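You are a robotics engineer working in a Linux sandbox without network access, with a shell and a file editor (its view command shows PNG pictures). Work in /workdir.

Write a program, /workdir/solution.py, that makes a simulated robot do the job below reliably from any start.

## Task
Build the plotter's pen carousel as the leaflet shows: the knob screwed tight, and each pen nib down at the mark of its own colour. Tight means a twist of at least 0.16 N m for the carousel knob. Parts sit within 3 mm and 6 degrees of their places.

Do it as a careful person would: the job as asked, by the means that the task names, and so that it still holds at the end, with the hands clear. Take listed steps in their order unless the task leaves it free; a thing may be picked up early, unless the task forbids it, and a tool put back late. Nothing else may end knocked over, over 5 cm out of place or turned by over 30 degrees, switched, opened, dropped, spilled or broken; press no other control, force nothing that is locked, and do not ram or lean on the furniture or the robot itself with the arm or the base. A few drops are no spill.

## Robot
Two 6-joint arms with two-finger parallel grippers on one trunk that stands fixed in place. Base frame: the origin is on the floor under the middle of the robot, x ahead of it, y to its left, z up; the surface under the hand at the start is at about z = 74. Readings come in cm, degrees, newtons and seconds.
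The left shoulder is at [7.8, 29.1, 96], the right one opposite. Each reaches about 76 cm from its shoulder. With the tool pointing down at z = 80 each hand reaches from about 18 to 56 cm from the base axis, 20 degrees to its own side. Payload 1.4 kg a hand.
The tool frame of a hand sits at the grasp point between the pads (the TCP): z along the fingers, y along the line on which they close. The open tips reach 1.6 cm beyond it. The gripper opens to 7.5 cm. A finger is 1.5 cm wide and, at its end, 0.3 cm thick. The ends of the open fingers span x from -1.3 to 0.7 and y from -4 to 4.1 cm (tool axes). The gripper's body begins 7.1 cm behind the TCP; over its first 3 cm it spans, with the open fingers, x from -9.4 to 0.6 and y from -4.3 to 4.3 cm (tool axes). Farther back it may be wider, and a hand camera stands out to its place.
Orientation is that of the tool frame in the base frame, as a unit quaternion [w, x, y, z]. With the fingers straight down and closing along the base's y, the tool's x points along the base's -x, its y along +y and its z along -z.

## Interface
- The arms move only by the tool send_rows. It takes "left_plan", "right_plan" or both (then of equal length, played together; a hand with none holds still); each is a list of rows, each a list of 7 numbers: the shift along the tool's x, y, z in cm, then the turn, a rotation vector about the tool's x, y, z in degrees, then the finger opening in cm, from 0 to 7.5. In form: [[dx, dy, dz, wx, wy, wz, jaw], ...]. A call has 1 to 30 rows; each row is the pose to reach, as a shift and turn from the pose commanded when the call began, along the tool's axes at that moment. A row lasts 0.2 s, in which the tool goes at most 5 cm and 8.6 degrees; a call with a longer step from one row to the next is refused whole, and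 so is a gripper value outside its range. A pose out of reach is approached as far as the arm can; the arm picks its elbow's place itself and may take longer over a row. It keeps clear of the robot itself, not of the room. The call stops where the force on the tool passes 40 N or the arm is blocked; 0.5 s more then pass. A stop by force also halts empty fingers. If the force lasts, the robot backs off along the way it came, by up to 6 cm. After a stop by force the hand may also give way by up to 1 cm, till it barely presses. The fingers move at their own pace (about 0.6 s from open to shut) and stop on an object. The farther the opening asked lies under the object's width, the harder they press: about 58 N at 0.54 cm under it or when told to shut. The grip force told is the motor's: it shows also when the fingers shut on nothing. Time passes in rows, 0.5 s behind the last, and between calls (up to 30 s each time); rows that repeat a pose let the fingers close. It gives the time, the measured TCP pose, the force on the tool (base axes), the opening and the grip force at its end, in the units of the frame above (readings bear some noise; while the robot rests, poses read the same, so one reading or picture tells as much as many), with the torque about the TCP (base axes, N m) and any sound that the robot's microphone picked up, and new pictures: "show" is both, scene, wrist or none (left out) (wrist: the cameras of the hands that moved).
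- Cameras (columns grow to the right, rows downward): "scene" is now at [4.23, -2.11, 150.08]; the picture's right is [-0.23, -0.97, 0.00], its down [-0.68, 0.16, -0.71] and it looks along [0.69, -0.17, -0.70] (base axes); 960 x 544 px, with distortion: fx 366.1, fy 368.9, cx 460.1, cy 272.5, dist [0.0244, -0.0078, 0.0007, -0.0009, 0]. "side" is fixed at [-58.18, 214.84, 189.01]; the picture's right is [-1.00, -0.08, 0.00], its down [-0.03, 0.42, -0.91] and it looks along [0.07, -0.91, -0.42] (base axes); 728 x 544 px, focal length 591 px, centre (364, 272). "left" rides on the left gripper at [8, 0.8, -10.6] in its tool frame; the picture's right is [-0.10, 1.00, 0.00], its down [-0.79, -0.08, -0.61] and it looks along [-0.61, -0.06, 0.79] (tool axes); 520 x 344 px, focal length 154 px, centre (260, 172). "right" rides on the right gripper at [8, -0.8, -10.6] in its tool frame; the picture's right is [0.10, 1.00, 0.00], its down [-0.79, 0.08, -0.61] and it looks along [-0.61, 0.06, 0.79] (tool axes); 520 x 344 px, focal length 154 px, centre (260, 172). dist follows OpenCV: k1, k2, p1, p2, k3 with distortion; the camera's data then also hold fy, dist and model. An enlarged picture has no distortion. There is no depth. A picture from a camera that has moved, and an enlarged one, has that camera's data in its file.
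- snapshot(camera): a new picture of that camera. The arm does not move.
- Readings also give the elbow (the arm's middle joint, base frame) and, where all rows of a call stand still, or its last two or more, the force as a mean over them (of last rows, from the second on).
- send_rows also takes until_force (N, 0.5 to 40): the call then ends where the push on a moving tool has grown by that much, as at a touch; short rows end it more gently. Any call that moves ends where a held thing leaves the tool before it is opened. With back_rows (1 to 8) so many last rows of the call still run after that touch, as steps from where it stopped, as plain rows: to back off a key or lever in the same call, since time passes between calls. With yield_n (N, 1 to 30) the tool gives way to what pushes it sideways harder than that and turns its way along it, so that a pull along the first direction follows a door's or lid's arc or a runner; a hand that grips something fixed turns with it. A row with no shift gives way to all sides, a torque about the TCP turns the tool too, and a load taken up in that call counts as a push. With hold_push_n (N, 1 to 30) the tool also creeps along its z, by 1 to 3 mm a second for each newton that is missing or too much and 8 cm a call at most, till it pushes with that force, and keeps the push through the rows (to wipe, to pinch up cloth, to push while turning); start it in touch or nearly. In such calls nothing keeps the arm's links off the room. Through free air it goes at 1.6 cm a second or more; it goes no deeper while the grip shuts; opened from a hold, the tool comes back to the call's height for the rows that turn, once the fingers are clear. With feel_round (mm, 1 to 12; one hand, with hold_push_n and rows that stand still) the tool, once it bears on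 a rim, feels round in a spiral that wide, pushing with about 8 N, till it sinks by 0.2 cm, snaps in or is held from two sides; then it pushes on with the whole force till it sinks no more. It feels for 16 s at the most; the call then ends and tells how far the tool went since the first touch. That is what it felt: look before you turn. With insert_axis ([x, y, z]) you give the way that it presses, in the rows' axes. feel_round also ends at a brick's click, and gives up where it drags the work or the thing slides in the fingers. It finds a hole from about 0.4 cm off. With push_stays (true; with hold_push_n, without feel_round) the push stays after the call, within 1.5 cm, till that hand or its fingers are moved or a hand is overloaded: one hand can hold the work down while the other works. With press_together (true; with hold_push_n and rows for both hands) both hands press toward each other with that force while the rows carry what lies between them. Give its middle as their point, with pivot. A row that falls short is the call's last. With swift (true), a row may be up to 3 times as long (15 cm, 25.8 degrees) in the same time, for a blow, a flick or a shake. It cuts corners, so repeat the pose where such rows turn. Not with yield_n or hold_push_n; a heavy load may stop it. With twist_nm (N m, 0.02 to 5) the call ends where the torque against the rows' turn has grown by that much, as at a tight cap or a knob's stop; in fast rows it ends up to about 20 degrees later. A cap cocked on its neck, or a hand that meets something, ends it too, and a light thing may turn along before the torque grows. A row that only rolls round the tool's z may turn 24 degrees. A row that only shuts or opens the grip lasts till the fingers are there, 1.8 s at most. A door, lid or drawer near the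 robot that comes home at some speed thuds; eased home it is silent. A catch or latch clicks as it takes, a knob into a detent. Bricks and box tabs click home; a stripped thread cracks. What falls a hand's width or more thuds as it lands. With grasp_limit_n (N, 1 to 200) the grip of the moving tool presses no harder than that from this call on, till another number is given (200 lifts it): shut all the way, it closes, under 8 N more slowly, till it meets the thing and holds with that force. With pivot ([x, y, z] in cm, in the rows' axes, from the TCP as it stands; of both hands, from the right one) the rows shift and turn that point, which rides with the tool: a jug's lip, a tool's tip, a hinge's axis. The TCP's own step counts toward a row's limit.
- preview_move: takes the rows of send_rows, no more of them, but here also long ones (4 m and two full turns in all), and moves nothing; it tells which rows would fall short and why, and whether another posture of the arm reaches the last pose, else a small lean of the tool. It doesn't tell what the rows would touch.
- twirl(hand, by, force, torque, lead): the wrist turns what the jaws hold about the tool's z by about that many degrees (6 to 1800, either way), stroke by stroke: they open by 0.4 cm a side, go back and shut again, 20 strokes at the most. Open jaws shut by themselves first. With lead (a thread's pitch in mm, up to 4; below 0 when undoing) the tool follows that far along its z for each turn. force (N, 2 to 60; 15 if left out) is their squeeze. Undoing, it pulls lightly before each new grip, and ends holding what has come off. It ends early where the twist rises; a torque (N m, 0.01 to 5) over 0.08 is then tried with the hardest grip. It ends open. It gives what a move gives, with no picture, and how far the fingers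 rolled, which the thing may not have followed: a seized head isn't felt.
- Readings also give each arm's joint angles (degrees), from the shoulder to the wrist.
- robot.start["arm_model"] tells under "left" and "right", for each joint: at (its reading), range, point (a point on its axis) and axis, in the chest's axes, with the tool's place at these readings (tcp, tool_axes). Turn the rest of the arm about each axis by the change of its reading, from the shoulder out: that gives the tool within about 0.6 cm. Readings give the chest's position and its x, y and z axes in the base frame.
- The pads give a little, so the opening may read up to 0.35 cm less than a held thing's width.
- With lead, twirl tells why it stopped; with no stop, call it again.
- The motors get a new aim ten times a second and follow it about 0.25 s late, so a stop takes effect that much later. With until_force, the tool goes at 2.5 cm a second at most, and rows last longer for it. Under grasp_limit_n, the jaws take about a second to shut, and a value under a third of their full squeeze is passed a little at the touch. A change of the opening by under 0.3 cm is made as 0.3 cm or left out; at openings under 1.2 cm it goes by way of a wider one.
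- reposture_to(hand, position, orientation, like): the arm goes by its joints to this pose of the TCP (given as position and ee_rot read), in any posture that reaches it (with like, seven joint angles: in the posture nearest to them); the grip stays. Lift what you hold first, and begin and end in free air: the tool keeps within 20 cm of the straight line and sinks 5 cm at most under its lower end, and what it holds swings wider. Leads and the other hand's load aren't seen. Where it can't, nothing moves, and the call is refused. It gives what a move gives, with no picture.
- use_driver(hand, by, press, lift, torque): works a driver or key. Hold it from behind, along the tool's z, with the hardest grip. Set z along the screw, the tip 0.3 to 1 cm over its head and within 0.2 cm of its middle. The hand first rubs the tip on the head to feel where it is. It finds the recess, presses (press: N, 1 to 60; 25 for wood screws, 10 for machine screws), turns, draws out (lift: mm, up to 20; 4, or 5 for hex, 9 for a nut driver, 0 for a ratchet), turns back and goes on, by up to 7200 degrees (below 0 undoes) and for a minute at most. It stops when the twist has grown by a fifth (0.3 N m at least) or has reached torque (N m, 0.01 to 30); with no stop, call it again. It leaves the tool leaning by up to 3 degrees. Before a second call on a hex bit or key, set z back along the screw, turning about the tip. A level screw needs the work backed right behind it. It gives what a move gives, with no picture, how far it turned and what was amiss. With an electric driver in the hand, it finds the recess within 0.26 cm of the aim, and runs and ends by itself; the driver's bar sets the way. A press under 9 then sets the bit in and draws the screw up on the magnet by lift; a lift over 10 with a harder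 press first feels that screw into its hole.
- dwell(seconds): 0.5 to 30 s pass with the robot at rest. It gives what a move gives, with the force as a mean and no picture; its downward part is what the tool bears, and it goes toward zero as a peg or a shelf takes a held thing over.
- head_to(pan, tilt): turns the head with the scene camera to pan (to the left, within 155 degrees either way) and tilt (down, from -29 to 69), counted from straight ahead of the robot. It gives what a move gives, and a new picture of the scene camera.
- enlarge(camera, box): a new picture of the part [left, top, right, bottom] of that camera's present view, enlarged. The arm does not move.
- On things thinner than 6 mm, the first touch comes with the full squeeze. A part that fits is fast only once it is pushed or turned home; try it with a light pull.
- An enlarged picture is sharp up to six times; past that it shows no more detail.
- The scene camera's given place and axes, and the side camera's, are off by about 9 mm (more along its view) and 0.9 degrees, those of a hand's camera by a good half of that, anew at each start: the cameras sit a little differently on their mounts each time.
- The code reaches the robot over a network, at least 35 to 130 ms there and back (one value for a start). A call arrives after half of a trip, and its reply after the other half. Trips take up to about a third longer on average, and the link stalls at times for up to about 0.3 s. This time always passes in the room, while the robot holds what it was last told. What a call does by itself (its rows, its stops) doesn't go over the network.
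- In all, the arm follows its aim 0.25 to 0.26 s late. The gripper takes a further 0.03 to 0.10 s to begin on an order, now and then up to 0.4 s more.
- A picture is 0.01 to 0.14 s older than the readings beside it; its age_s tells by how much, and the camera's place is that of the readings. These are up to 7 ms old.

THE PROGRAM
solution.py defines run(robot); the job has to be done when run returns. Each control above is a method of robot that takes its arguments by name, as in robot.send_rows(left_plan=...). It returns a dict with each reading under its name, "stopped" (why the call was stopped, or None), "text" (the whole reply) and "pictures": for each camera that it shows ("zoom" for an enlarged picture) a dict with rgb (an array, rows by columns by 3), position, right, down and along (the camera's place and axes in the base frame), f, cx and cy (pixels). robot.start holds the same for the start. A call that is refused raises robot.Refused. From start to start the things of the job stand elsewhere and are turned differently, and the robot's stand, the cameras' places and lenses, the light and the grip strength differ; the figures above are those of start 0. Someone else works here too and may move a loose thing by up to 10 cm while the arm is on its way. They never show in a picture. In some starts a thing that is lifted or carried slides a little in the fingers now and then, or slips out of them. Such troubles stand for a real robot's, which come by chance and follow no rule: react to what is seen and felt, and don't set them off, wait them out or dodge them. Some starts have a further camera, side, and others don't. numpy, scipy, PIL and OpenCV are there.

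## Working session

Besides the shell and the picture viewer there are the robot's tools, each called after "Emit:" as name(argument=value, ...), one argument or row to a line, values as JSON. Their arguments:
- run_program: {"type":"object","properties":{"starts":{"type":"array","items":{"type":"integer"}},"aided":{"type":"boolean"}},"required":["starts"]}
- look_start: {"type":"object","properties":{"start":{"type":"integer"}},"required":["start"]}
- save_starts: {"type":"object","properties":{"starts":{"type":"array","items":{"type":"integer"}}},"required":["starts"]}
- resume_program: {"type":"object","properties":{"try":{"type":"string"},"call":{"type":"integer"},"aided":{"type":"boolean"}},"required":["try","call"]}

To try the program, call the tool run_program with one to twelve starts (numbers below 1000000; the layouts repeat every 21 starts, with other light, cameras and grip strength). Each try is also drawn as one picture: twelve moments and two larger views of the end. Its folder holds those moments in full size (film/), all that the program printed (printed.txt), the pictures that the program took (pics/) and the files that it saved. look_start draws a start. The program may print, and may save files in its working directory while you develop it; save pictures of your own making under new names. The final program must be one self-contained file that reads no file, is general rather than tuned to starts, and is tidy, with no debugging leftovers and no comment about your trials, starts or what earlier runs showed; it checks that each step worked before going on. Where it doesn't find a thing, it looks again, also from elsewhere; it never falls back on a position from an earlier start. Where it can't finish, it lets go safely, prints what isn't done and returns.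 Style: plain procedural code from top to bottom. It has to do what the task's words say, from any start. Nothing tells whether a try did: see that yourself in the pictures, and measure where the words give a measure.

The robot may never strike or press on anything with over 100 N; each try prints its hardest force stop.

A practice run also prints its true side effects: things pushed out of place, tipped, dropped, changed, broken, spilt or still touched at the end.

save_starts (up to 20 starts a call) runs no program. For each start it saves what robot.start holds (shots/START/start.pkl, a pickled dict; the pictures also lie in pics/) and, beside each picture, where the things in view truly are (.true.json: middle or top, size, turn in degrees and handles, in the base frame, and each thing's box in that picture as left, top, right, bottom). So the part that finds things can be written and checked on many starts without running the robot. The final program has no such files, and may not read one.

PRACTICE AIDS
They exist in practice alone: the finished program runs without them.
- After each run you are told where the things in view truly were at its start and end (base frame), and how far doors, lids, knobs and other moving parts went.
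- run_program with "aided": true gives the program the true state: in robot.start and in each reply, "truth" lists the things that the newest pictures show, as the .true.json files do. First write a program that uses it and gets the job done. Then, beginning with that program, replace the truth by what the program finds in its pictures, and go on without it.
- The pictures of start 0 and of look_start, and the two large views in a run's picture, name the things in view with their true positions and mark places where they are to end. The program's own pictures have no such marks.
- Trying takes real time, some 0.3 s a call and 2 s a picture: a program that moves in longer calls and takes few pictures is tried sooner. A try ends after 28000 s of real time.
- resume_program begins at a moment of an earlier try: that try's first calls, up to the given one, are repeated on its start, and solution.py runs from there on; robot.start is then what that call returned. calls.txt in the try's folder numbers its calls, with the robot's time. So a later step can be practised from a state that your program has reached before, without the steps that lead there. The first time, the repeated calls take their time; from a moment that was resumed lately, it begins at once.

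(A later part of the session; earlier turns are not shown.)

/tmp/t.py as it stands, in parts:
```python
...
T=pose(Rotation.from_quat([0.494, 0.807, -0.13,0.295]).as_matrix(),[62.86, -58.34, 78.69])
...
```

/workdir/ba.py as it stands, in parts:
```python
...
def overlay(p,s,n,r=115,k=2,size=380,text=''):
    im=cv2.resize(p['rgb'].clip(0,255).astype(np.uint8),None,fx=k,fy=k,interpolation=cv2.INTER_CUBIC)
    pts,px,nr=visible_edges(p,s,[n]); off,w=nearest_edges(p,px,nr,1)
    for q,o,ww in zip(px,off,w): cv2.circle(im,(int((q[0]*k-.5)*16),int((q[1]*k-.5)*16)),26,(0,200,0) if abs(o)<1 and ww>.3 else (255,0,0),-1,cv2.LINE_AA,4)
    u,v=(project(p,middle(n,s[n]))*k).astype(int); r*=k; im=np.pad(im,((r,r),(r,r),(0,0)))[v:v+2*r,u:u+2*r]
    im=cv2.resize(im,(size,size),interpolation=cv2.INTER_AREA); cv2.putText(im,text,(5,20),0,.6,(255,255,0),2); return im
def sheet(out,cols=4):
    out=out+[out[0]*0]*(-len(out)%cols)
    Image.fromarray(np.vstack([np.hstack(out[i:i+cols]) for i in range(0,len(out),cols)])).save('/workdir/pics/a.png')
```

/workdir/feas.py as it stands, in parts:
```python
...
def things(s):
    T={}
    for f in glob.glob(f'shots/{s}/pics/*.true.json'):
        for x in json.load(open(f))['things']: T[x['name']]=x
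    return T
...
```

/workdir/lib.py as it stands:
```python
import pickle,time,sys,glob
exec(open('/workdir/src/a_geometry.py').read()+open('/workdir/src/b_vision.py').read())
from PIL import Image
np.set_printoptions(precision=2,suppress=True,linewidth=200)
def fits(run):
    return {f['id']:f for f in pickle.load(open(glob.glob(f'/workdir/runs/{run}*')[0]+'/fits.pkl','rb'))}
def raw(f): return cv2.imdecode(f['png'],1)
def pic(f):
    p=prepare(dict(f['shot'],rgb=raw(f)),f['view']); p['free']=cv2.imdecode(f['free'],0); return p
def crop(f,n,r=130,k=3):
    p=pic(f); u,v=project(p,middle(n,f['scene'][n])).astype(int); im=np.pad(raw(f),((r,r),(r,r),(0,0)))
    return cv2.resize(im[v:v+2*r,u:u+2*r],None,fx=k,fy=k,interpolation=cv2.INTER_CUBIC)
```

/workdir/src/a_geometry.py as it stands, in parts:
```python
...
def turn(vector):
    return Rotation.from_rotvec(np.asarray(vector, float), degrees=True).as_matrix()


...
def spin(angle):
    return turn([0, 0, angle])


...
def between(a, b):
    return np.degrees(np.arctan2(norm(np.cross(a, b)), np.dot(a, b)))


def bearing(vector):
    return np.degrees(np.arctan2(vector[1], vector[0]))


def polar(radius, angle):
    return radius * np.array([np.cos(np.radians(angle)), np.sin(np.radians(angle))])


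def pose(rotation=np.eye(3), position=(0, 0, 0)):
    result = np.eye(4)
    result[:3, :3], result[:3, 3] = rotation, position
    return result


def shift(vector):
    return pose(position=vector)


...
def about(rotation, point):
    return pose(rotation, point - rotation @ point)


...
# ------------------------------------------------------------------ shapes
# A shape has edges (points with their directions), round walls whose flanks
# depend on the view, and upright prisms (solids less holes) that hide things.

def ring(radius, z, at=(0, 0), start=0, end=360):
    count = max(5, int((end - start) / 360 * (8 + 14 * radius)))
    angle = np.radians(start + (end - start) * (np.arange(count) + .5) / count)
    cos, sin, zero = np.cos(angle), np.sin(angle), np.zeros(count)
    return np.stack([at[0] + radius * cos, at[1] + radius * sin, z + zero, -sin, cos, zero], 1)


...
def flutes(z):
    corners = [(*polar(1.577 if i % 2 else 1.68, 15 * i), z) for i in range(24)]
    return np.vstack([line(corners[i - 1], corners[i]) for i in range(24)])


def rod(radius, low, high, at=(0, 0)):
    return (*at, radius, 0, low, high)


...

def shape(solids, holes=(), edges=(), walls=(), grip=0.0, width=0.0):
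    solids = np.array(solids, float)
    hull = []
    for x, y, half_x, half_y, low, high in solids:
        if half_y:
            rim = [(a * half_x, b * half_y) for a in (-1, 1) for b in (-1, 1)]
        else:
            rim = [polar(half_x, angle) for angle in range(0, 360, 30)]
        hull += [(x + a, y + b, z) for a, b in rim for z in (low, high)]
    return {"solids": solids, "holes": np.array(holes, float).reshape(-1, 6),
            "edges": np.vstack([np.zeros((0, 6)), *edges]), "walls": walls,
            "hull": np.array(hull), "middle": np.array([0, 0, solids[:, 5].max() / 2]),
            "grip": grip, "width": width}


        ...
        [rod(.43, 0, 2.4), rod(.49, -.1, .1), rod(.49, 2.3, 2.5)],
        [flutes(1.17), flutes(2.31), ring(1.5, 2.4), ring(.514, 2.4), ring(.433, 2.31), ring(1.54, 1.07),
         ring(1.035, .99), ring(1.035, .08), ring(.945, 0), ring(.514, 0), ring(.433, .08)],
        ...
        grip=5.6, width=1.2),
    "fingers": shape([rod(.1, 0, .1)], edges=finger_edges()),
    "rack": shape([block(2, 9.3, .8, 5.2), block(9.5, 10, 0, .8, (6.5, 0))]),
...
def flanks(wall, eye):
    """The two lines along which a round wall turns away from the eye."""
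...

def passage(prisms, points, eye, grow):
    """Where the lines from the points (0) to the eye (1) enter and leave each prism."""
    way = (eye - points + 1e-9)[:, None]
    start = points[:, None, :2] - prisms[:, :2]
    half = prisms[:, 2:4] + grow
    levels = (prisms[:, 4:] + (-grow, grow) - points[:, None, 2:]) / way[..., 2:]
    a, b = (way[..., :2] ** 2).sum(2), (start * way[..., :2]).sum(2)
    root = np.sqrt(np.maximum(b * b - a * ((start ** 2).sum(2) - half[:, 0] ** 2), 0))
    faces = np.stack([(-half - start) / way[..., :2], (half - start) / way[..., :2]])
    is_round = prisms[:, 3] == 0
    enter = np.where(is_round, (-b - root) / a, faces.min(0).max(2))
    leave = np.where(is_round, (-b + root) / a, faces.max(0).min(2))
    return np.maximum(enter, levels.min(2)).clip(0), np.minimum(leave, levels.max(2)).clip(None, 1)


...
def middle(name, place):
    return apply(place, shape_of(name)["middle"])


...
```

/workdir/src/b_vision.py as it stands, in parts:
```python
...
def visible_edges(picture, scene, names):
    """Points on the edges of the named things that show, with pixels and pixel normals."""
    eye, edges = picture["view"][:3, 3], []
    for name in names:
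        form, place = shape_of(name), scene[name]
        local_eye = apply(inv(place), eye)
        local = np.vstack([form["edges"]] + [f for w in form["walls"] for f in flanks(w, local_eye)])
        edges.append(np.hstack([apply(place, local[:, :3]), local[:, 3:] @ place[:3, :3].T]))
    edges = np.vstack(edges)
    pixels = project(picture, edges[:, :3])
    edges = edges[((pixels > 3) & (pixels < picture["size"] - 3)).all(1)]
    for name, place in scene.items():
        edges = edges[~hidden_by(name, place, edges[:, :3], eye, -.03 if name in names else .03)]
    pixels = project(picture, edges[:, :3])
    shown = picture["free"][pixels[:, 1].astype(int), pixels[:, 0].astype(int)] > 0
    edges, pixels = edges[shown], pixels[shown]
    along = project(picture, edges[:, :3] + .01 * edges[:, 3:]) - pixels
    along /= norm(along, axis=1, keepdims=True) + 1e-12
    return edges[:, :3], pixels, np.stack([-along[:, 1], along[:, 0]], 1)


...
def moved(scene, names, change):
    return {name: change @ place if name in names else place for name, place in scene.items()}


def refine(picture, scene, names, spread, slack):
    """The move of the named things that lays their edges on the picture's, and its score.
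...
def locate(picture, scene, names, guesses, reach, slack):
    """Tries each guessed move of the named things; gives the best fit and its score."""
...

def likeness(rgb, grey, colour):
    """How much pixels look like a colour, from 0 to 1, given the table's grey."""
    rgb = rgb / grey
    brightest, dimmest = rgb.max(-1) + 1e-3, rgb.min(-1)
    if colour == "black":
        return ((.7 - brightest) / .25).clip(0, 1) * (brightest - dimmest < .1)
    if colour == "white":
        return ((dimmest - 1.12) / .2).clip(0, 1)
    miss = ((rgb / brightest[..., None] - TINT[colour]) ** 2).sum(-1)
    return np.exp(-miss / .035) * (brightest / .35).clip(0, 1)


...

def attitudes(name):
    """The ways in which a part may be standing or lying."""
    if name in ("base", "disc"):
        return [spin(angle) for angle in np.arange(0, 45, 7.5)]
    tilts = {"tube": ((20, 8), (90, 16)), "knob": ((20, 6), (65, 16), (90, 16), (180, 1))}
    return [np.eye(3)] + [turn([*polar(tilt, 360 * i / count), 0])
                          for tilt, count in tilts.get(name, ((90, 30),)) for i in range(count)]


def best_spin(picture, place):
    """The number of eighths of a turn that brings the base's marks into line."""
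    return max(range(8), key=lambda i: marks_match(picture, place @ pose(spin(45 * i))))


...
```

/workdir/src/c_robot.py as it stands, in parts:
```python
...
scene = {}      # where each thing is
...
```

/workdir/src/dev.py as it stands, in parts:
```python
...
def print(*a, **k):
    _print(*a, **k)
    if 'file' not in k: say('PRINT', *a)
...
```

View /workdir/pics/a.png

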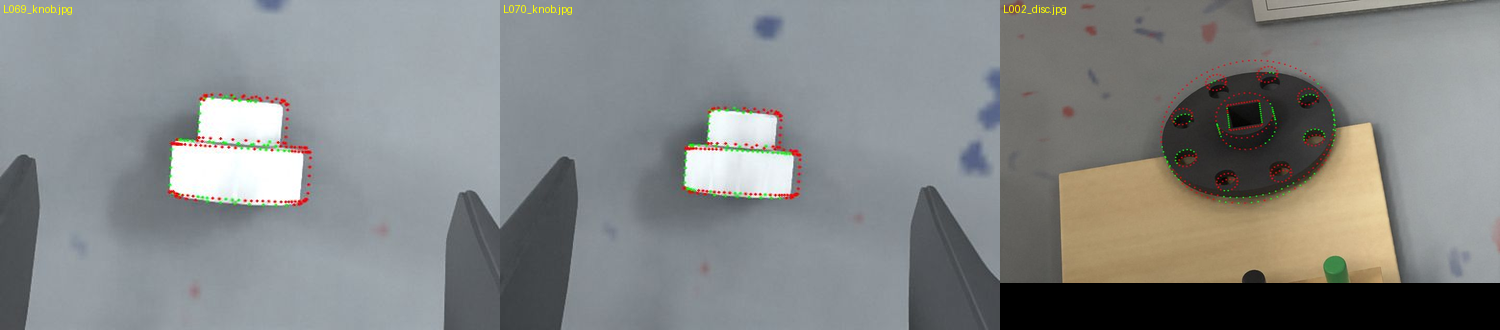

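```bash
cd /workdir && python3 - <<'E'
s=open('src/a_geometry.py').read()
s=s.replace('''# A shape has edges (points with their directions), round walls whose flanks
# depend on the view, and upright prisms (solids less holes) that hide things.''','''# A shape has edges (points with their directions), round walls and bevelled rims
# that show only in outline, and upright prisms (solids less holes) that hide things.''')
s=s.replace("def shape(solids, holes=(), edges=(), walls=(), grip=0.0, width=0.0):","def shape(solids, holes=(), edges=(), walls=(), bevels=(), grip=0.0, width=0.0):")
s=s.replace('"walls": walls,\n','"walls": walls, "bevels": bevels,\n')
old=s[s.index('        [flutes(1.17)'):s.index('    "fingers": shape(')]
new='''        [ring(1.5, 2.4), ring(.514, 2.4), ring(.433, 2.31), ring(1.54, 1.07), ring(1.035, .99),
         ring(.945, 0), ring(.514, 0), ring(.433, .08)],
        [((0, 0), 1.65, 1.2, 1.65, 2.25), ((0, 0), 1.035, .1, 1.035, .95)],
        [(flutes(2.31), 1), (flutes(1.17), -1), (ring(1.035, .08), -1)], grip=1.9, width=3.1),
    "pen": shape(
        [rod(.2, 0, .8), rod(.582, .8, 4.23), rod(.61, 4.23, 6.55), rod(.83, 3.33, 3.64)], (),
        [ring(.54, 6.6), ring(.61, 4.23), ring(.83, 3.64), ring(.83, 3.33), ring(.582, .8)],
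        [((0, 0), .61, 4.3, .61, 6.45), ((0, 0), .582, 3.7, .582, 4.1), ((0, 0), .582, .9, .582, 3.2)],
        [(ring(.61, 6.55), 1)], grip=5.6, width=1.2),
'''
s=s.replace(old,new)
s=s.replace('''def passage(''','''def in_outline(bevel, eye):
    """The points of a rim at which either its wall or its bevel, but not both, faces the eye."""
    rim, upward = bevel
    toward = eye - rim[:, :3]
    facing = (toward[:, :2] * rim[:, :2]).sum(1) / norm(rim[:, :2], axis=1)
    return rim[(facing > 0) != (facing + upward * toward[:, 2] > 0)]


def passage(''')
open('src/a_geometry.py','w').write(s)
s=open('src/b_vision.py').read()
s=s.replace('''        local = np.vstack([form["edges"]] + [f for w in form["walls"] for f in flanks(w, local_eye)])
''','''        local = np.vstack([form["edges"], *(in_outline(bevel, local_eye) for bevel in form["bevels"]),
                           *(flank for wall in form["walls"] for flank in flanks(wall, local_eye))])
''')
old=s[s.index('def attitudes('):s.index('def best_spin(')]
new='''def attitudes(name):
    """The ways in which a part may be standing, leaning or lying."""
    tilts = {"base": (), "disc": ((5, 6), (10, 10)), "tube": ((20, 8), (90, 16)),
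             "knob": ((20, 6), (65, 16), (90, 16), (180, 1))}.get(name, ((90, 30),))
    leans = [np.eye(3)] + [turn([*polar(tilt, 360 * i / count), 0]) for tilt, count in tilts for i in range(count)]
    spins = np.arange(0, 45, 7.5) if name in ("base", "disc") else [0]
    return [lean @ spin(angle) for lean in leans for angle in spins]


'''
s=s.replace(old,new)
open('src/b_vision.py','w').write(s)
E
cat > /tmp/k.py <<'E'
exec(open('/workdir/ba.py').read())
out=[]
for run in ('011_start3','011_start0'):
  for f in fits(run).values():
    n=f['names'][0]
    if n!='knob' and not (n=='tube' and f['score']<.5): continue
    p=pic(f); s=dict(f['before']); c=middle(n,s[n]); eye=p['view'][:3,3]; way=(c-eye)/norm(c-eye)
    gs=[shift(way*d)@about(turn(s[n][:3,2]*a),c) for a in ((0,10,-10) if n=='knob' else (0,)) for d in (-1.6,-.8,0,.8,1.6)]
    ch,sc=locate(p,s,[n],gs,2.2,(4,2.2)); s[n]=ch@s[n]
    print(run[-1],f['id'],n,round(f['score'],2),'->',round(sc,2),middle(n,s[n])-middle(n,f['scene'][n]),round(between(s[n][:3,2],f['scene'][n][:3,2]),1))
    if f['score']<.46: out.append(overlay(p,s,n,r=150,text=f"{f['id']} {sc:.2f}"))
sheet(out[:12])
E
python3 /tmp/k.py
```

```text
3 31 tube 0.48 -> 0.47 [-0.   -0.01  0.  ] 0.1
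3 33 tube 0.45 -> 0.45 [-0. -0.  0.] 0.1
3 35 tube 0.44 -> 0.45 [ 0.  0. -0.] 0.0
3 38 tube 0.49 -> 0.49 [ 0. -0. -0.] 0.1
3 40 tube 0.44 -> 0.44 [ 0. -0. -0.] 0.0
3 65 knob 0.52 -> 0.6 [ 0.02 -0.04 -0.04] 0.2
3 66 knob 0.53 -> 0.61 [ 0. -0. -0.] 0.1
3 67 knob 0.59 -> 0.6 [ 0. -0. -0.] 0.0
3 68 knob 0.63 -> 0.63 [ 0.01  0.   -0.01] 0.1
3 69 knob 0.3 -> 0.58 [ 0.02 -0.07 -1.05] 3.4
3 70 knob 0.32 -> 0.63 [ 0.01 -0.08 -1.18] 4.8
3 75 knob 0.09 -> 0.16 [-1.2  -0.37  1.72] 1.7
3 77 knob 0.3 -> 0.59 [ 0.03  0.08 -1.21] 3.7
3 78 knob 0.48 -> 0.63 [ 0.    0.   -0.02] 0.0
3 79 knob 0.43 -> 0.55 [ 0.  0. -0.] 0.1
3 80 knob 0.48 -> 0.64 [-0. -0. -0.] 0.2
3 81 knob 0.45 -> 0.48 [ 0.   -0.03  0.02] 0.2
3 82 knob 0.52 -> 0.6 [0. 0. 0.] 0.1
3 83 knob 0.45 -> 0.46 [ 0.59  0.31 -0.09] 0.2
3 84 knob 0.43 -> 0.49 [ 0.    0.01 -0.01] 0.6
3 85 knob 0.64 -> 0.56 [ 0.   -0.03 -0.21] 5.6
3 86 knob 0.63 -> 0.69 [ 0.   -0.   -0.01] 0.2
3 87 knob 0.59 -> 0.67 [ 0.  0. -0.] 0.0
3 88 knob 0.57 -> 0.66 [ 0. -0.  0.] 0.1
3 89 knob 0.61 -> 0.66 [ 0.    0.   -0.01] 0.2
3 90 knob 0.55 -> 0.62 [-0.  0.  0.] 0.1
3 91 knob 0.6 -> 0.67 [-0. -0.  0.] 0.0
3 93 knob 0.56 -> 0.64 [ 0. -0. -0.] 0.0
3 95 knob 0.54 -> 0.61 [-0. -0.  0.] 0.0
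3 97 knob 0.55 -> 0.61 [ 0.  0. -0.] 0.0
3 99 knob 0.54 -> 0.61 [ 0. -0.  0.] 0.1
3 101 knob 0.54 -> 0.6 [ 0. -0.  0.] 0.1
3 103 knob 0.53 -> 0.6 [ 0. -0.  0.] 0.1
3 105 knob 0.54 -> 0.61 [ 0. -0.  0.] 0.1
3 107 knob 0.57 -> 0.63 [-0. -0.  0.] 0.0
3 109 knob 0.58 -> 0.67 [-0. -0.  0.] 0.0
3 111 knob 0.57 -> 0.66 [ 0. -0. -0.] 0.1
3 113 knob 0.58 -> 0.68 [ 0.  0. -0.] 0.1
3 115 knob 0.56 -> 0.65 [ 0. -0.  0.] 0.1
3 117 knob 0.59 -> 0.68 [ 0. -0. -0.] 0.1
0 34 tube 0.47 -> 0.47 [ 0.01  0.   -0.01] 0.2
0 35 tube 0.47 -> 0.66 [-0.02  0.01  0.14] 2.2
0 69 knob 0.58 -> 0.62 [ 0. -0. -0.] 0.1
0 70 knob 0.51 -> 0.57 [ 0.01  0.01 -0.01] 0.1
0 71 knob 0.43 -> 0.47 [ 0.06  0.02 -0.02] 0.2
0 72 knob 0.38 -> 0.43 [ 0.07  0.02 -0.03] 0.2
0 73 knob 0.42 -> 0.5 [ 0.1   0.01 -0.03] 0.3
0 74 knob 0.43 -> 0.51 [ 0.16  0.03 -0.05] 0.2
0 75 knob 0.66 -> 0.7 [ 0.    0.   -0.01] 0.2
0 76 knob 0.61 -> 0.66 [ 0.  0. -0.] 0.1
0 77 knob 0.63 -> 0.69 [ 0.  0. -0.] 0.1
0 79 knob 0.59 -> 0.63 [ 0.  0. -0.] 0.1
0 81 knob 0.55 -> 0.59 [ 0.  0. -0.] 0.1
0 83 knob 0.56 -> 0.61 [ 0.  0. -0.] 0.2
0 85 knob 0.54 -> 0.58 [ 0.  0. -0.] 0.1
0 87 knob 0.55 -> 0.6 [ 0.  0. -0.] 0.1
0 89 knob 0.57 -> 0.62 [ 0.  0. -0.] 0.2
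0 91 knob 0.54 -> 0.59 [0. 0. 0.] 0.1
0 93 knob 0.54 -> 0.6 [ 0. -0. -0.] 0.1
0 95 knob 0.56 -> 0.61 [ 0.  0. -0.] 0.1
0 97 knob 0.55 -> 0.61 [ 0.  0. -0.] 0.1
0 99 knob 0.56 -> 0.61 [0. 0. 0.] 0.2
0 101 knob 0.66 -> 0.74 [ 0. -0.  0.] 0.1
```

View /workdir/pics/a.png

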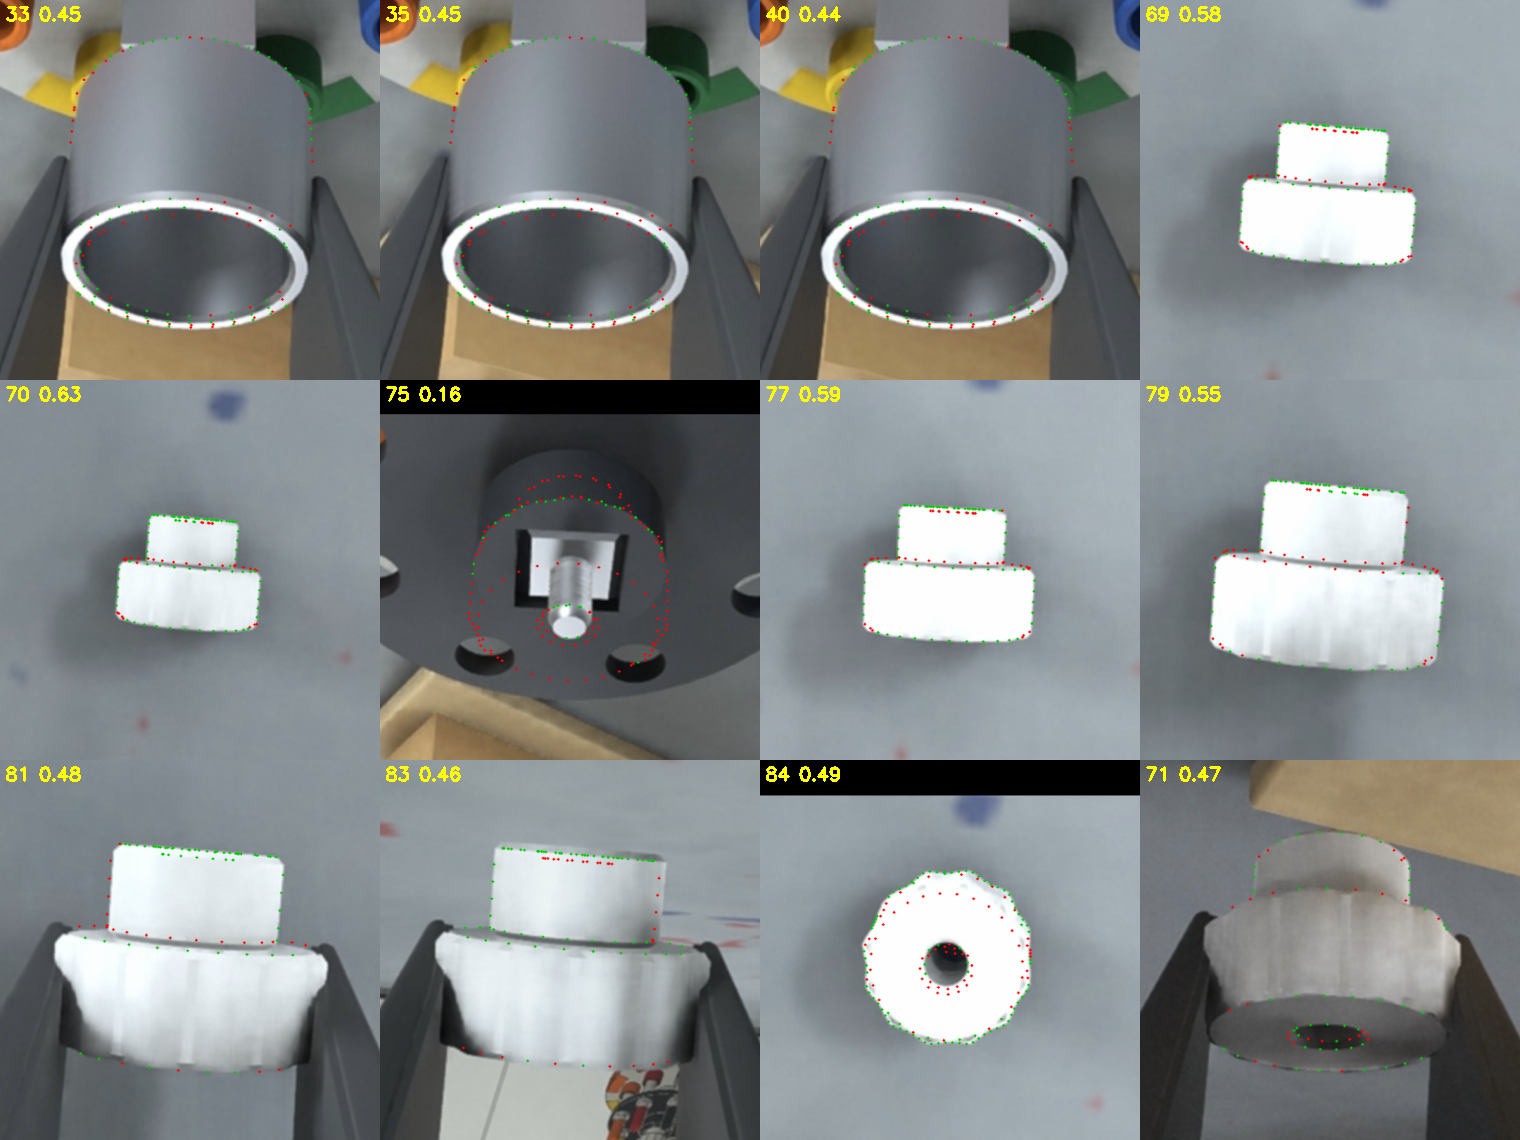

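```bash
cd /workdir && python3 - <<'E'
s=open('src/b_vision.py').read()
s=s.replace('''def likeness(''','''def polish(picture, scene, names, change, score):
    """Nudges a fit off edges that lie close beside the right ones, as long as that improves it."""
    for _ in range(3):
        point = middle(names[0], change @ scene[names[0]])
        way, (right, down) = point - picture["view"][:3, 3], picture["view"][:3, :2].T
        nudges = [shift(sign * step) for step in (.09 * right, .09 * down, .035 * way) for sign in (-1, 1)]
        nudges += [about(turn(angle * axis), point) for axis in (right, down) for angle in (-4, 4)]
        fits = [(nudge @ change, *refine(picture, moved(scene, names, nudge @ change), names, 1.5, (4, .6)))
                for nudge in nudges]
        start, step, better = max(fits, key=lambda fit: fit[2])
        if better < score + .015:
            break
        change, score = step @ start, better
    return change, score


def likeness(''')
open('src/b_vision.py','w').write(s)
E
cat > /tmp/k.py <<'E'
exec(open('/workdir/ba.py').read())
out=[];T=[]
for run in ('011_start3','011_start0'):
  for f in fits(run).values():
    n=f['names'][0]; names=f['names']
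    if n=='fingers' or f['score']>.6: continue
    p=pic(f); s=dict(f['scene'])
    ch,sc=refine(p,s,names,1,(4,.6)); t=time.time(); c2,s2=polish(p,s,names,ch,sc); T.append(time.time()-t)
    if s2>sc:
        d=c2@inv(ch); print(run[-1],f['id'],n,round(sc,2),'->',round(s2,2),middle(n,c2@s[n])-middle(n,ch@s[n]),round(between((c2@s[n])[:3,2],(ch@s[n])[:3,2]),1))
    if s2<.5 and s2>.2: out.append(overlay(p,moved(s,names,c2),n,r=170,text=f"{f['id']} {s2:.2f}"))
print(len(T),np.mean(T))
sheet(out[:12])
E
python3 /tmp/k.py
```

```text
3 31 tube 0.47 -> 0.68 [ 0.04  0.   -0.04] 2.4
3 33 tube 0.45 -> 0.65 [ 0.06  0.04 -0.06] 2.6
3 35 tube 0.45 -> 0.62 [ 0.06  0.04 -0.06] 2.7
3 36 tube 0.57 -> 0.6 [ 0.01  0.01 -0.  ] 0.1
3 38 tube 0.49 -> 0.68 [ 0.07  0.05 -0.07] 2.7
3 40 tube 0.44 -> 0.65 [ 0.06  0.04 -0.06] 2.7
3 69 knob 0.36 -> 0.58 [ 0.02 -0.07 -0.97] 3.2
3 70 knob 0.37 -> 0.64 [ 0.03 -0.07 -1.02] 3.2
3 77 knob 0.35 -> 0.59 [ 0.03  0.08 -1.01] 3.1
3 81 knob 0.48 -> 0.51 [-0.   -0.   -0.06] 0.0
3 82 knob 0.6 -> 0.61 [ 0.   -0.   -0.01] 0.1
3 139 red 0.6 -> 0.63 [-0.04 -0.02  0.08] 1.2
3 158 black 0.56 -> 0.58 [-0.    0.    0.01] 0.1
3 162 yellow 0.58 -> 0.6 [-0.07  0.02  0.13] 1.5
3 227 green 0.61 -> 0.66 [-0.02 -0.02  0.07] 1.3
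3 239 green 0.54 -> 0.56 [ 0.    0.   -0.01] 0.2
3 244 pink 0.58 -> 0.62 [-0.02  0.01  0.1 ] 2.5
0 24 base 0.12 -> 0.16 [ 0.39  0.57 -0.52] 1.2
0 25 base 0.14 -> 0.18 [ 0.01 -0.2   0.35] 3.0
0 34 tube 0.47 -> 0.65 [-0.28 -0.02  0.45] 1.0
0 35 tube 0.47 -> 0.66 [-0.02  0.01  0.14] 2.3
0 73 knob 0.47 -> 0.5 [ 0.11  0.02 -0.03] 0.3
0 116 red 0.56 -> 0.61 [ 0.02  0.01 -0.07] 2.5
0 125 black 0.59 -> 0.66 [ 0.01 -0.01 -0.01] 0.0
0 127 black 0.58 -> 0.65 [ 0.01 -0.01 -0.01] 0.1
0 129 black 0.59 -> 0.65 [ 0. -0. -0.] 0.0
0 131 black 0.59 -> 0.65 [ 0. -0. -0.] 0.0
0 133 black 0.55 -> 0.62 [0. 0. 0.] 0.0
0 137 black 0.53 -> 0.57 [ 0. -0. -0.] 0.1
0 139 black 0.54 -> 0.58 [-0.07  0.05  0.12] 0.2
0 161 orange 0.54 -> 0.56 [-0.01 -0.01  0.01] 0.1
0 169 orange 0.56 -> 0.6 [ 0.  0. -0.] 0.0
0 172 base 0.54 -> 0.56 [-0.06 -0.06  0.16] 1.8
0 178 blue 0.56 -> 0.61 [ 0. -0. -0.] 0.0
0 182 blue 0.48 -> 0.5 [-0.  0.  0.] 0.0
0 184 blue 0.51 -> 0.55 [-0. -0.  0.] 0.0
0 186 blue 0.59 -> 0.65 [0.   0.   0.01] 0.4
0 193 green 0.56 -> 0.59 [ 0. -0.  0.] 0.2
0 194 base 0.4 -> 0.49 [ 0.01 -0.06  0.02] 1.9
0 195 base 0.42 -> 0.48 [ 0.   -0.06  0.01] 1.6
0 220 pink 0.56 -> 0.59 [ 0.01  0.   -0.  ] 0.0
0 222 pink 0.56 -> 0.59 [-0.    0.    0.01] 0.1
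139 0.6587497965037394
```

View /workdir/pics/a.png

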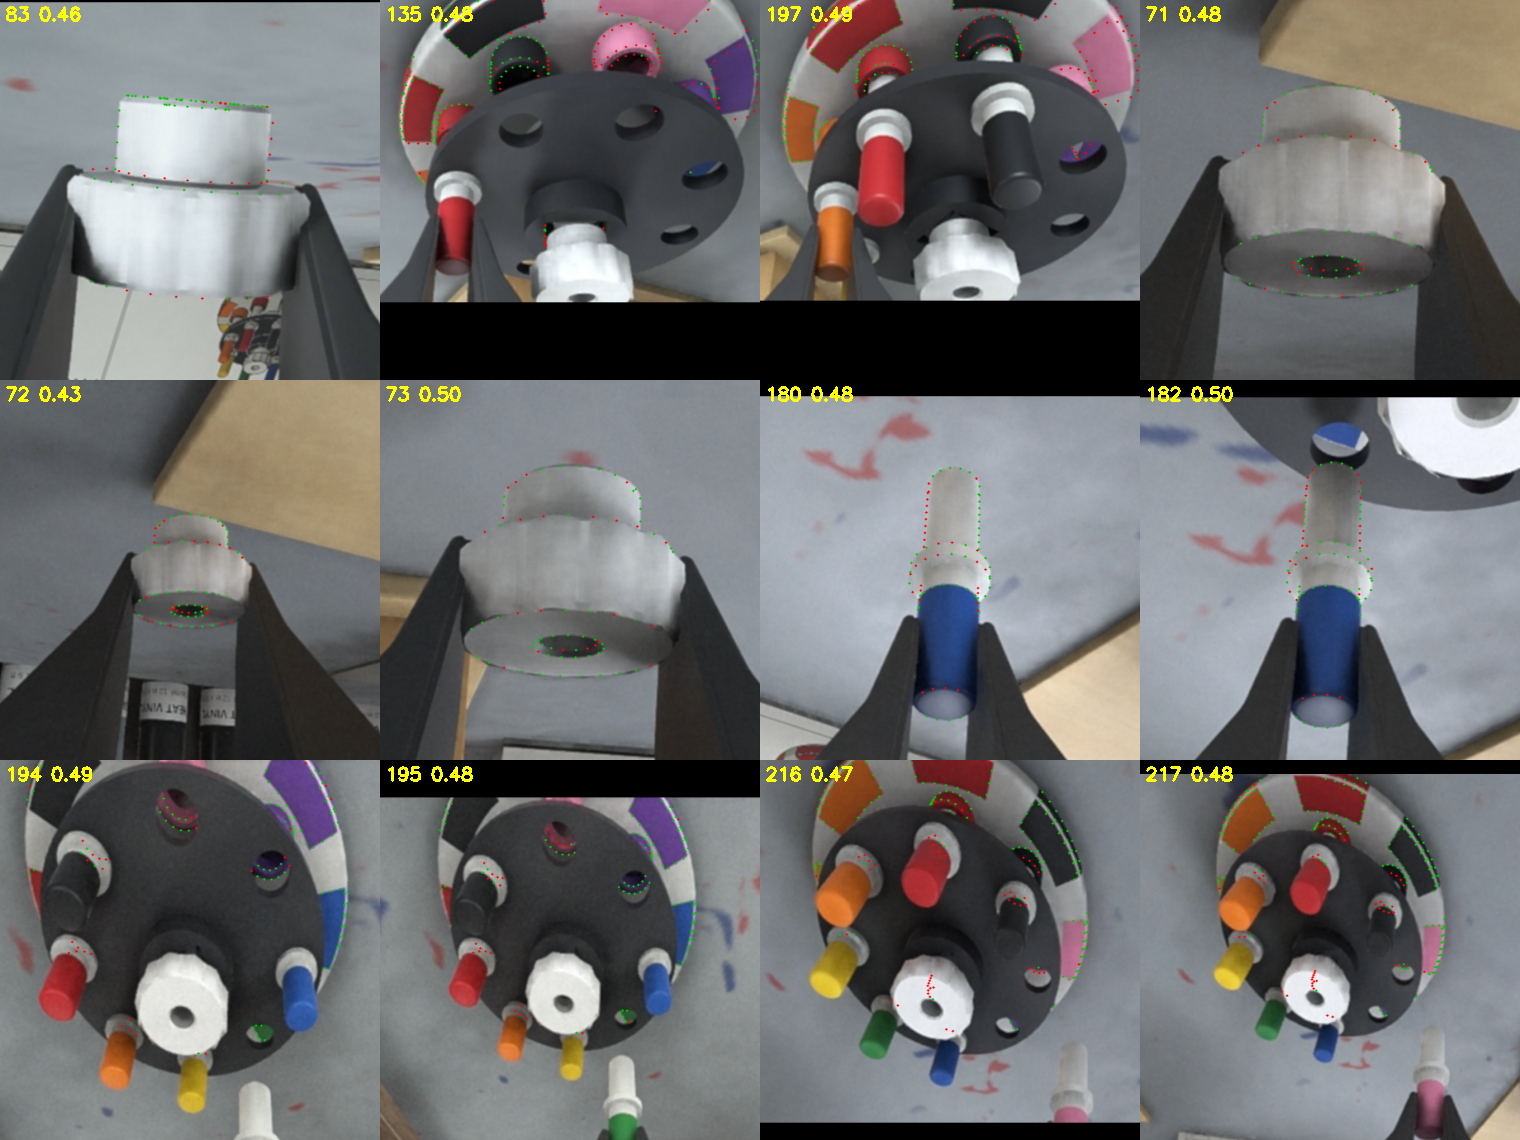

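```bash
cd /workdir && cat > /tmp/k.py <<'E'
exec(open('/workdir/ba.py').read())
for run in ('011_start3','011_start0','011_start4'):
  F=fits(run); k=0
  for f in F.values():
    if f['names']!=['base','disc']: continue
    k+=1
    if k%9!=1: continue
    p=pic(f); s=dict(f['scene']); R=inv(s['base'])@s['disc']
    ch=s['base']@inv(f['before']['base']); s={n:(ch@f['before'][n] if n in f['seated'] else q) for n,q in s.items()}
    a,sa=refine(p,s,['base'],3,(4,.6)); b,sb=refine(p,s,['disc'],3,(4,.6)); Q=inv(a@s['base'])@b@s['disc']
    s2=dict(s); yaw=round(bearing(R[:3,0])/90)*90; s2['disc']=s['base']@pose(spin(yaw-.7),(0,0,4.2))
    print(run[-1],f['id'],round(f['score'],2),'stored',R[:3,3],np.degrees(R[:2,2]),round((bearing(R[:3,0])+45)%90-45,1),'| own',round(sa,2),round(sb,2),Q[:3,3],np.degrees(Q[:2,2]),round((bearing(Q[:3,0])+45)%90-45,1),'| occl',round(refine(p,s,f['names'],2,(4,.6))[1],2),'nominal',round(refine(p,s2,f['names'],2,(4,.6))[1],2))
E
python3 /tmp/k.py
```

```text
3 73 0.75 stored [ 0.04 -0.03  4.15] [ 0.28 -0.02] 0.0 | own 0.77 0.73 [ 0.05 -0.02  4.14] [0.29 0.15] -0.0 | occl 0.75 nominal 0.71
3 106 0.69 stored [ 0.04 -0.03  4.15] [ 0.28 -0.02] 0.0 | own 0.74 0.66 [ 0.02 -0.02  4.18] [-0.07 -0.09] 0.1 | occl 0.68 nominal 0.63
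3 127 0.65 stored [ 0.04 -0.03  4.15] [ 0.28 -0.02] 0.0 | own 0.73 0.57 [ 0.02 -0.02  4.16] [-0.05 -0.  ] 0.1 | occl 0.64 nominal 0.56
3 147 0.65 stored [ 0.04 -0.03  4.15] [ 0.28 -0.02] 0.0 | own 0.76 0.65 [-0.03  0.01  4.18] [0.14 0.07] 0.0 | occl 0.65 nominal 0.66
3 168 0.68 stored [ 0.04 -0.03  4.15] [ 0.28 -0.02] 0.0 | own 0.75 0.7 [-0.02  0.01  4.15] [ 0.31 -0.  ] -0.0 | occl 0.67 nominal 0.65
3 189 0.63 stored [ 0.04 -0.03  4.15] [ 0.28 -0.02] 0.0 | own 0.76 0.62 [-0.03 -0.    4.15] [ 0.09 -0.09] -0.0 | occl 0.65 nominal 0.67
3 209 0.6 stored [ 0.04 -0.03  4.15] [ 0.28 -0.02] 0.0 | own 0.72 0.54 [-0.02  0.01  4.16] [ 0.07 -0.03] 0.1 | occl 0.59 nominal 0.6
3 230 0.61 stored [ 0.04 -0.03  4.15] [ 0.28 -0.02] 0.0 | own 0.67 0.57 [ 0.01 -0.04  4.21] [-0.11 -1.26] -0.2 | occl 0.6 nominal 0.57
3 251 0.69 stored [ 0.04 -0.03  4.15] [ 0.28 -0.02] 0.0 | own 0.75 0.61 [ 0.01 -0.01  4.15] [-0.04 -0.16] -0.2 | occl 0.68 nominal 0.65
3 272 0.66 stored [ 0.04 -0.03  4.15] [ 0.28 -0.02] 0.0 | own 0.77 0.56 [0.02 0.01 4.16] [-0.05  0.08] -0.3 | occl 0.68 nominal 0.69
0 78 0.72 stored [-0.01 -0.02  4.16] [0.22 0.16] 0.1 | own 0.67 0.73 [-0.01 -0.02  4.2 ] [0.37 0.22] 0.1 | occl 0.72 nominal 0.68
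0 96 0.67 stored [-0.01 -0.02  4.16] [0.22 0.16] 0.1 | own 0.73 0.62 [ 0.   -0.01  4.18] [0.75 0.45] -0.0 | occl 0.66 nominal 0.62
0 117 0.67 stored [-0.01 -0.02  4.16] [0.22 0.16] 0.1 | own 0.7 0.66 [-0.04  0.    4.14] [-0.03 -0.03] 0.2 | occl 0.66 nominal 0.64
0 138 0.64 stored [-0.01 -0.02  4.16] [0.22 0.16] 0.1 | own 0.74 0.59 [-0.02  0.04  4.15] [ 0.02 -0.04] -0.0 | occl 0.63 nominal 0.64
0 162 0.67 stored [-0.01 -0.02  4.16] [0.22 0.16] 0.1 | own 0.71 0.65 [-0.02  0.01  4.16] [0.18 0.13] 0.1 | occl 0.66 nominal 0.64
0 183 0.64 stored [-0.01 -0.02  4.16] [0.22 0.16] 0.1 | own 0.58 0.63 [-0.03 -0.01  4.16] [-0.08 -0.07] 0.0 | occl 0.64 nominal 0.61
0 203 0.62 stored [-0.01 -0.02  4.16] [0.22 0.16] 0.1 | own 0.71 0.57 [ 0.01 -0.01  4.18] [ 0.02 -0.25] -0.1 | occl 0.62 nominal 0.58
0 223 0.64 stored [-0.01 -0.02  4.16] [0.22 0.16] 0.1 | own 0.73 0.56 [-0.01  0.03  4.14] [-0.03  0.22] -0.8 | occl 0.64 nominal 0.65
0 244 0.59 stored [-0.01 -0.02  4.16] [0.22 0.16] 0.1 | own 0.73 0.48 [0.02 0.03 4.18] [-1.55 -0.3 ] -0.6 | occl 0.6 nominal 0.62
4 60 0.68 stored [0.02 0.03 4.17] [ 0.2  -0.02] 0.1 | own 0.68 0.66 [0.02 0.04 4.17] [-0.1  -0.16] 0.1 | occl 0.67 nominal 0.63
4 81 0.64 stored [0.02 0.03 4.17] [ 0.2  -0.02] 0.1 | own 0.71 0.57 [0.02 0.04 4.15] [-0.01 -0.08] 0.1 | occl 0.63 nominal 0.57
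4 102 0.68 stored [0.02 0.03 4.17] [ 0.2  -0.02] 0.1 | own 0.76 0.62 [0.01 0.02 4.16] [ 0.02 -0.05] 0.2 | occl 0.68 nominal 0.63
4 126 0.6 stored [0.02 0.03 4.17] [ 0.2  -0.02] 0.1 | own 0.76 0.64 [-0.01 -0.    4.13] [ 0.04 -0.14] -0.2 | occl 0.67 nominal 0.68
4 147 0.6 stored [0.02 0.03 4.17] [ 0.2  -0.02] 0.1 | own 0.72 0.5 [ 0.   -0.    4.16] [-0.04 -0.05] 0.1 | occl 0.6 nominal 0.58
4 168 0.68 stored [0.02 0.03 4.17] [ 0.2  -0.02] 0.1 | own 0.77 0.65 [ 0.   -0.02  4.15] [0.04 0.01] -0.1 | occl 0.68 nominal 0.69
4 192 0.68 stored [0.02 0.03 4.17] [ 0.2  -0.02] 0.1 | own 0.76 0.59 [-0.    0.    4.16] [-0.04  0.06] -0.5 | occl 0.67 nominal 0.69
4 210 0.67 stored [0.02 0.03 4.17] [ 0.2  -0.02] 0.1 | own 0.75 0.57 [0.02 0.   4.16] [-0.01 -0.04] -2.1 | occl 0.67 nominal 0.67
```

```bash
cd /workdir && ls && cat build.sh && wc -l src/*.py
```

```text
ba.py
build.sh
camcorr.pkl
devlib.py
eng.py
feas.py
fitbase.py
fitparts.py
kin.py
lg
lib.py
mm.py
old
pics
runs
shots
solution.py
src
st.py
start0
t_fing.py
t_head.py
t_like.py
tab.py
#!/bin/bash
cd /workdir; cat src/a_geometry.py src/b_vision.py src/c_robot.py src/d_job.py "$@" > solution.py && python3 -c "import ast;exec(open('solution.py').read())"
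  267 src/a_geometry.py
  278 src/b_vision.py
  379 src/c_robot.py
  379 src/d_job.py
   72 src/dev.py
   14 src/x1.py
   29 src/x2.py
 1418 total
```

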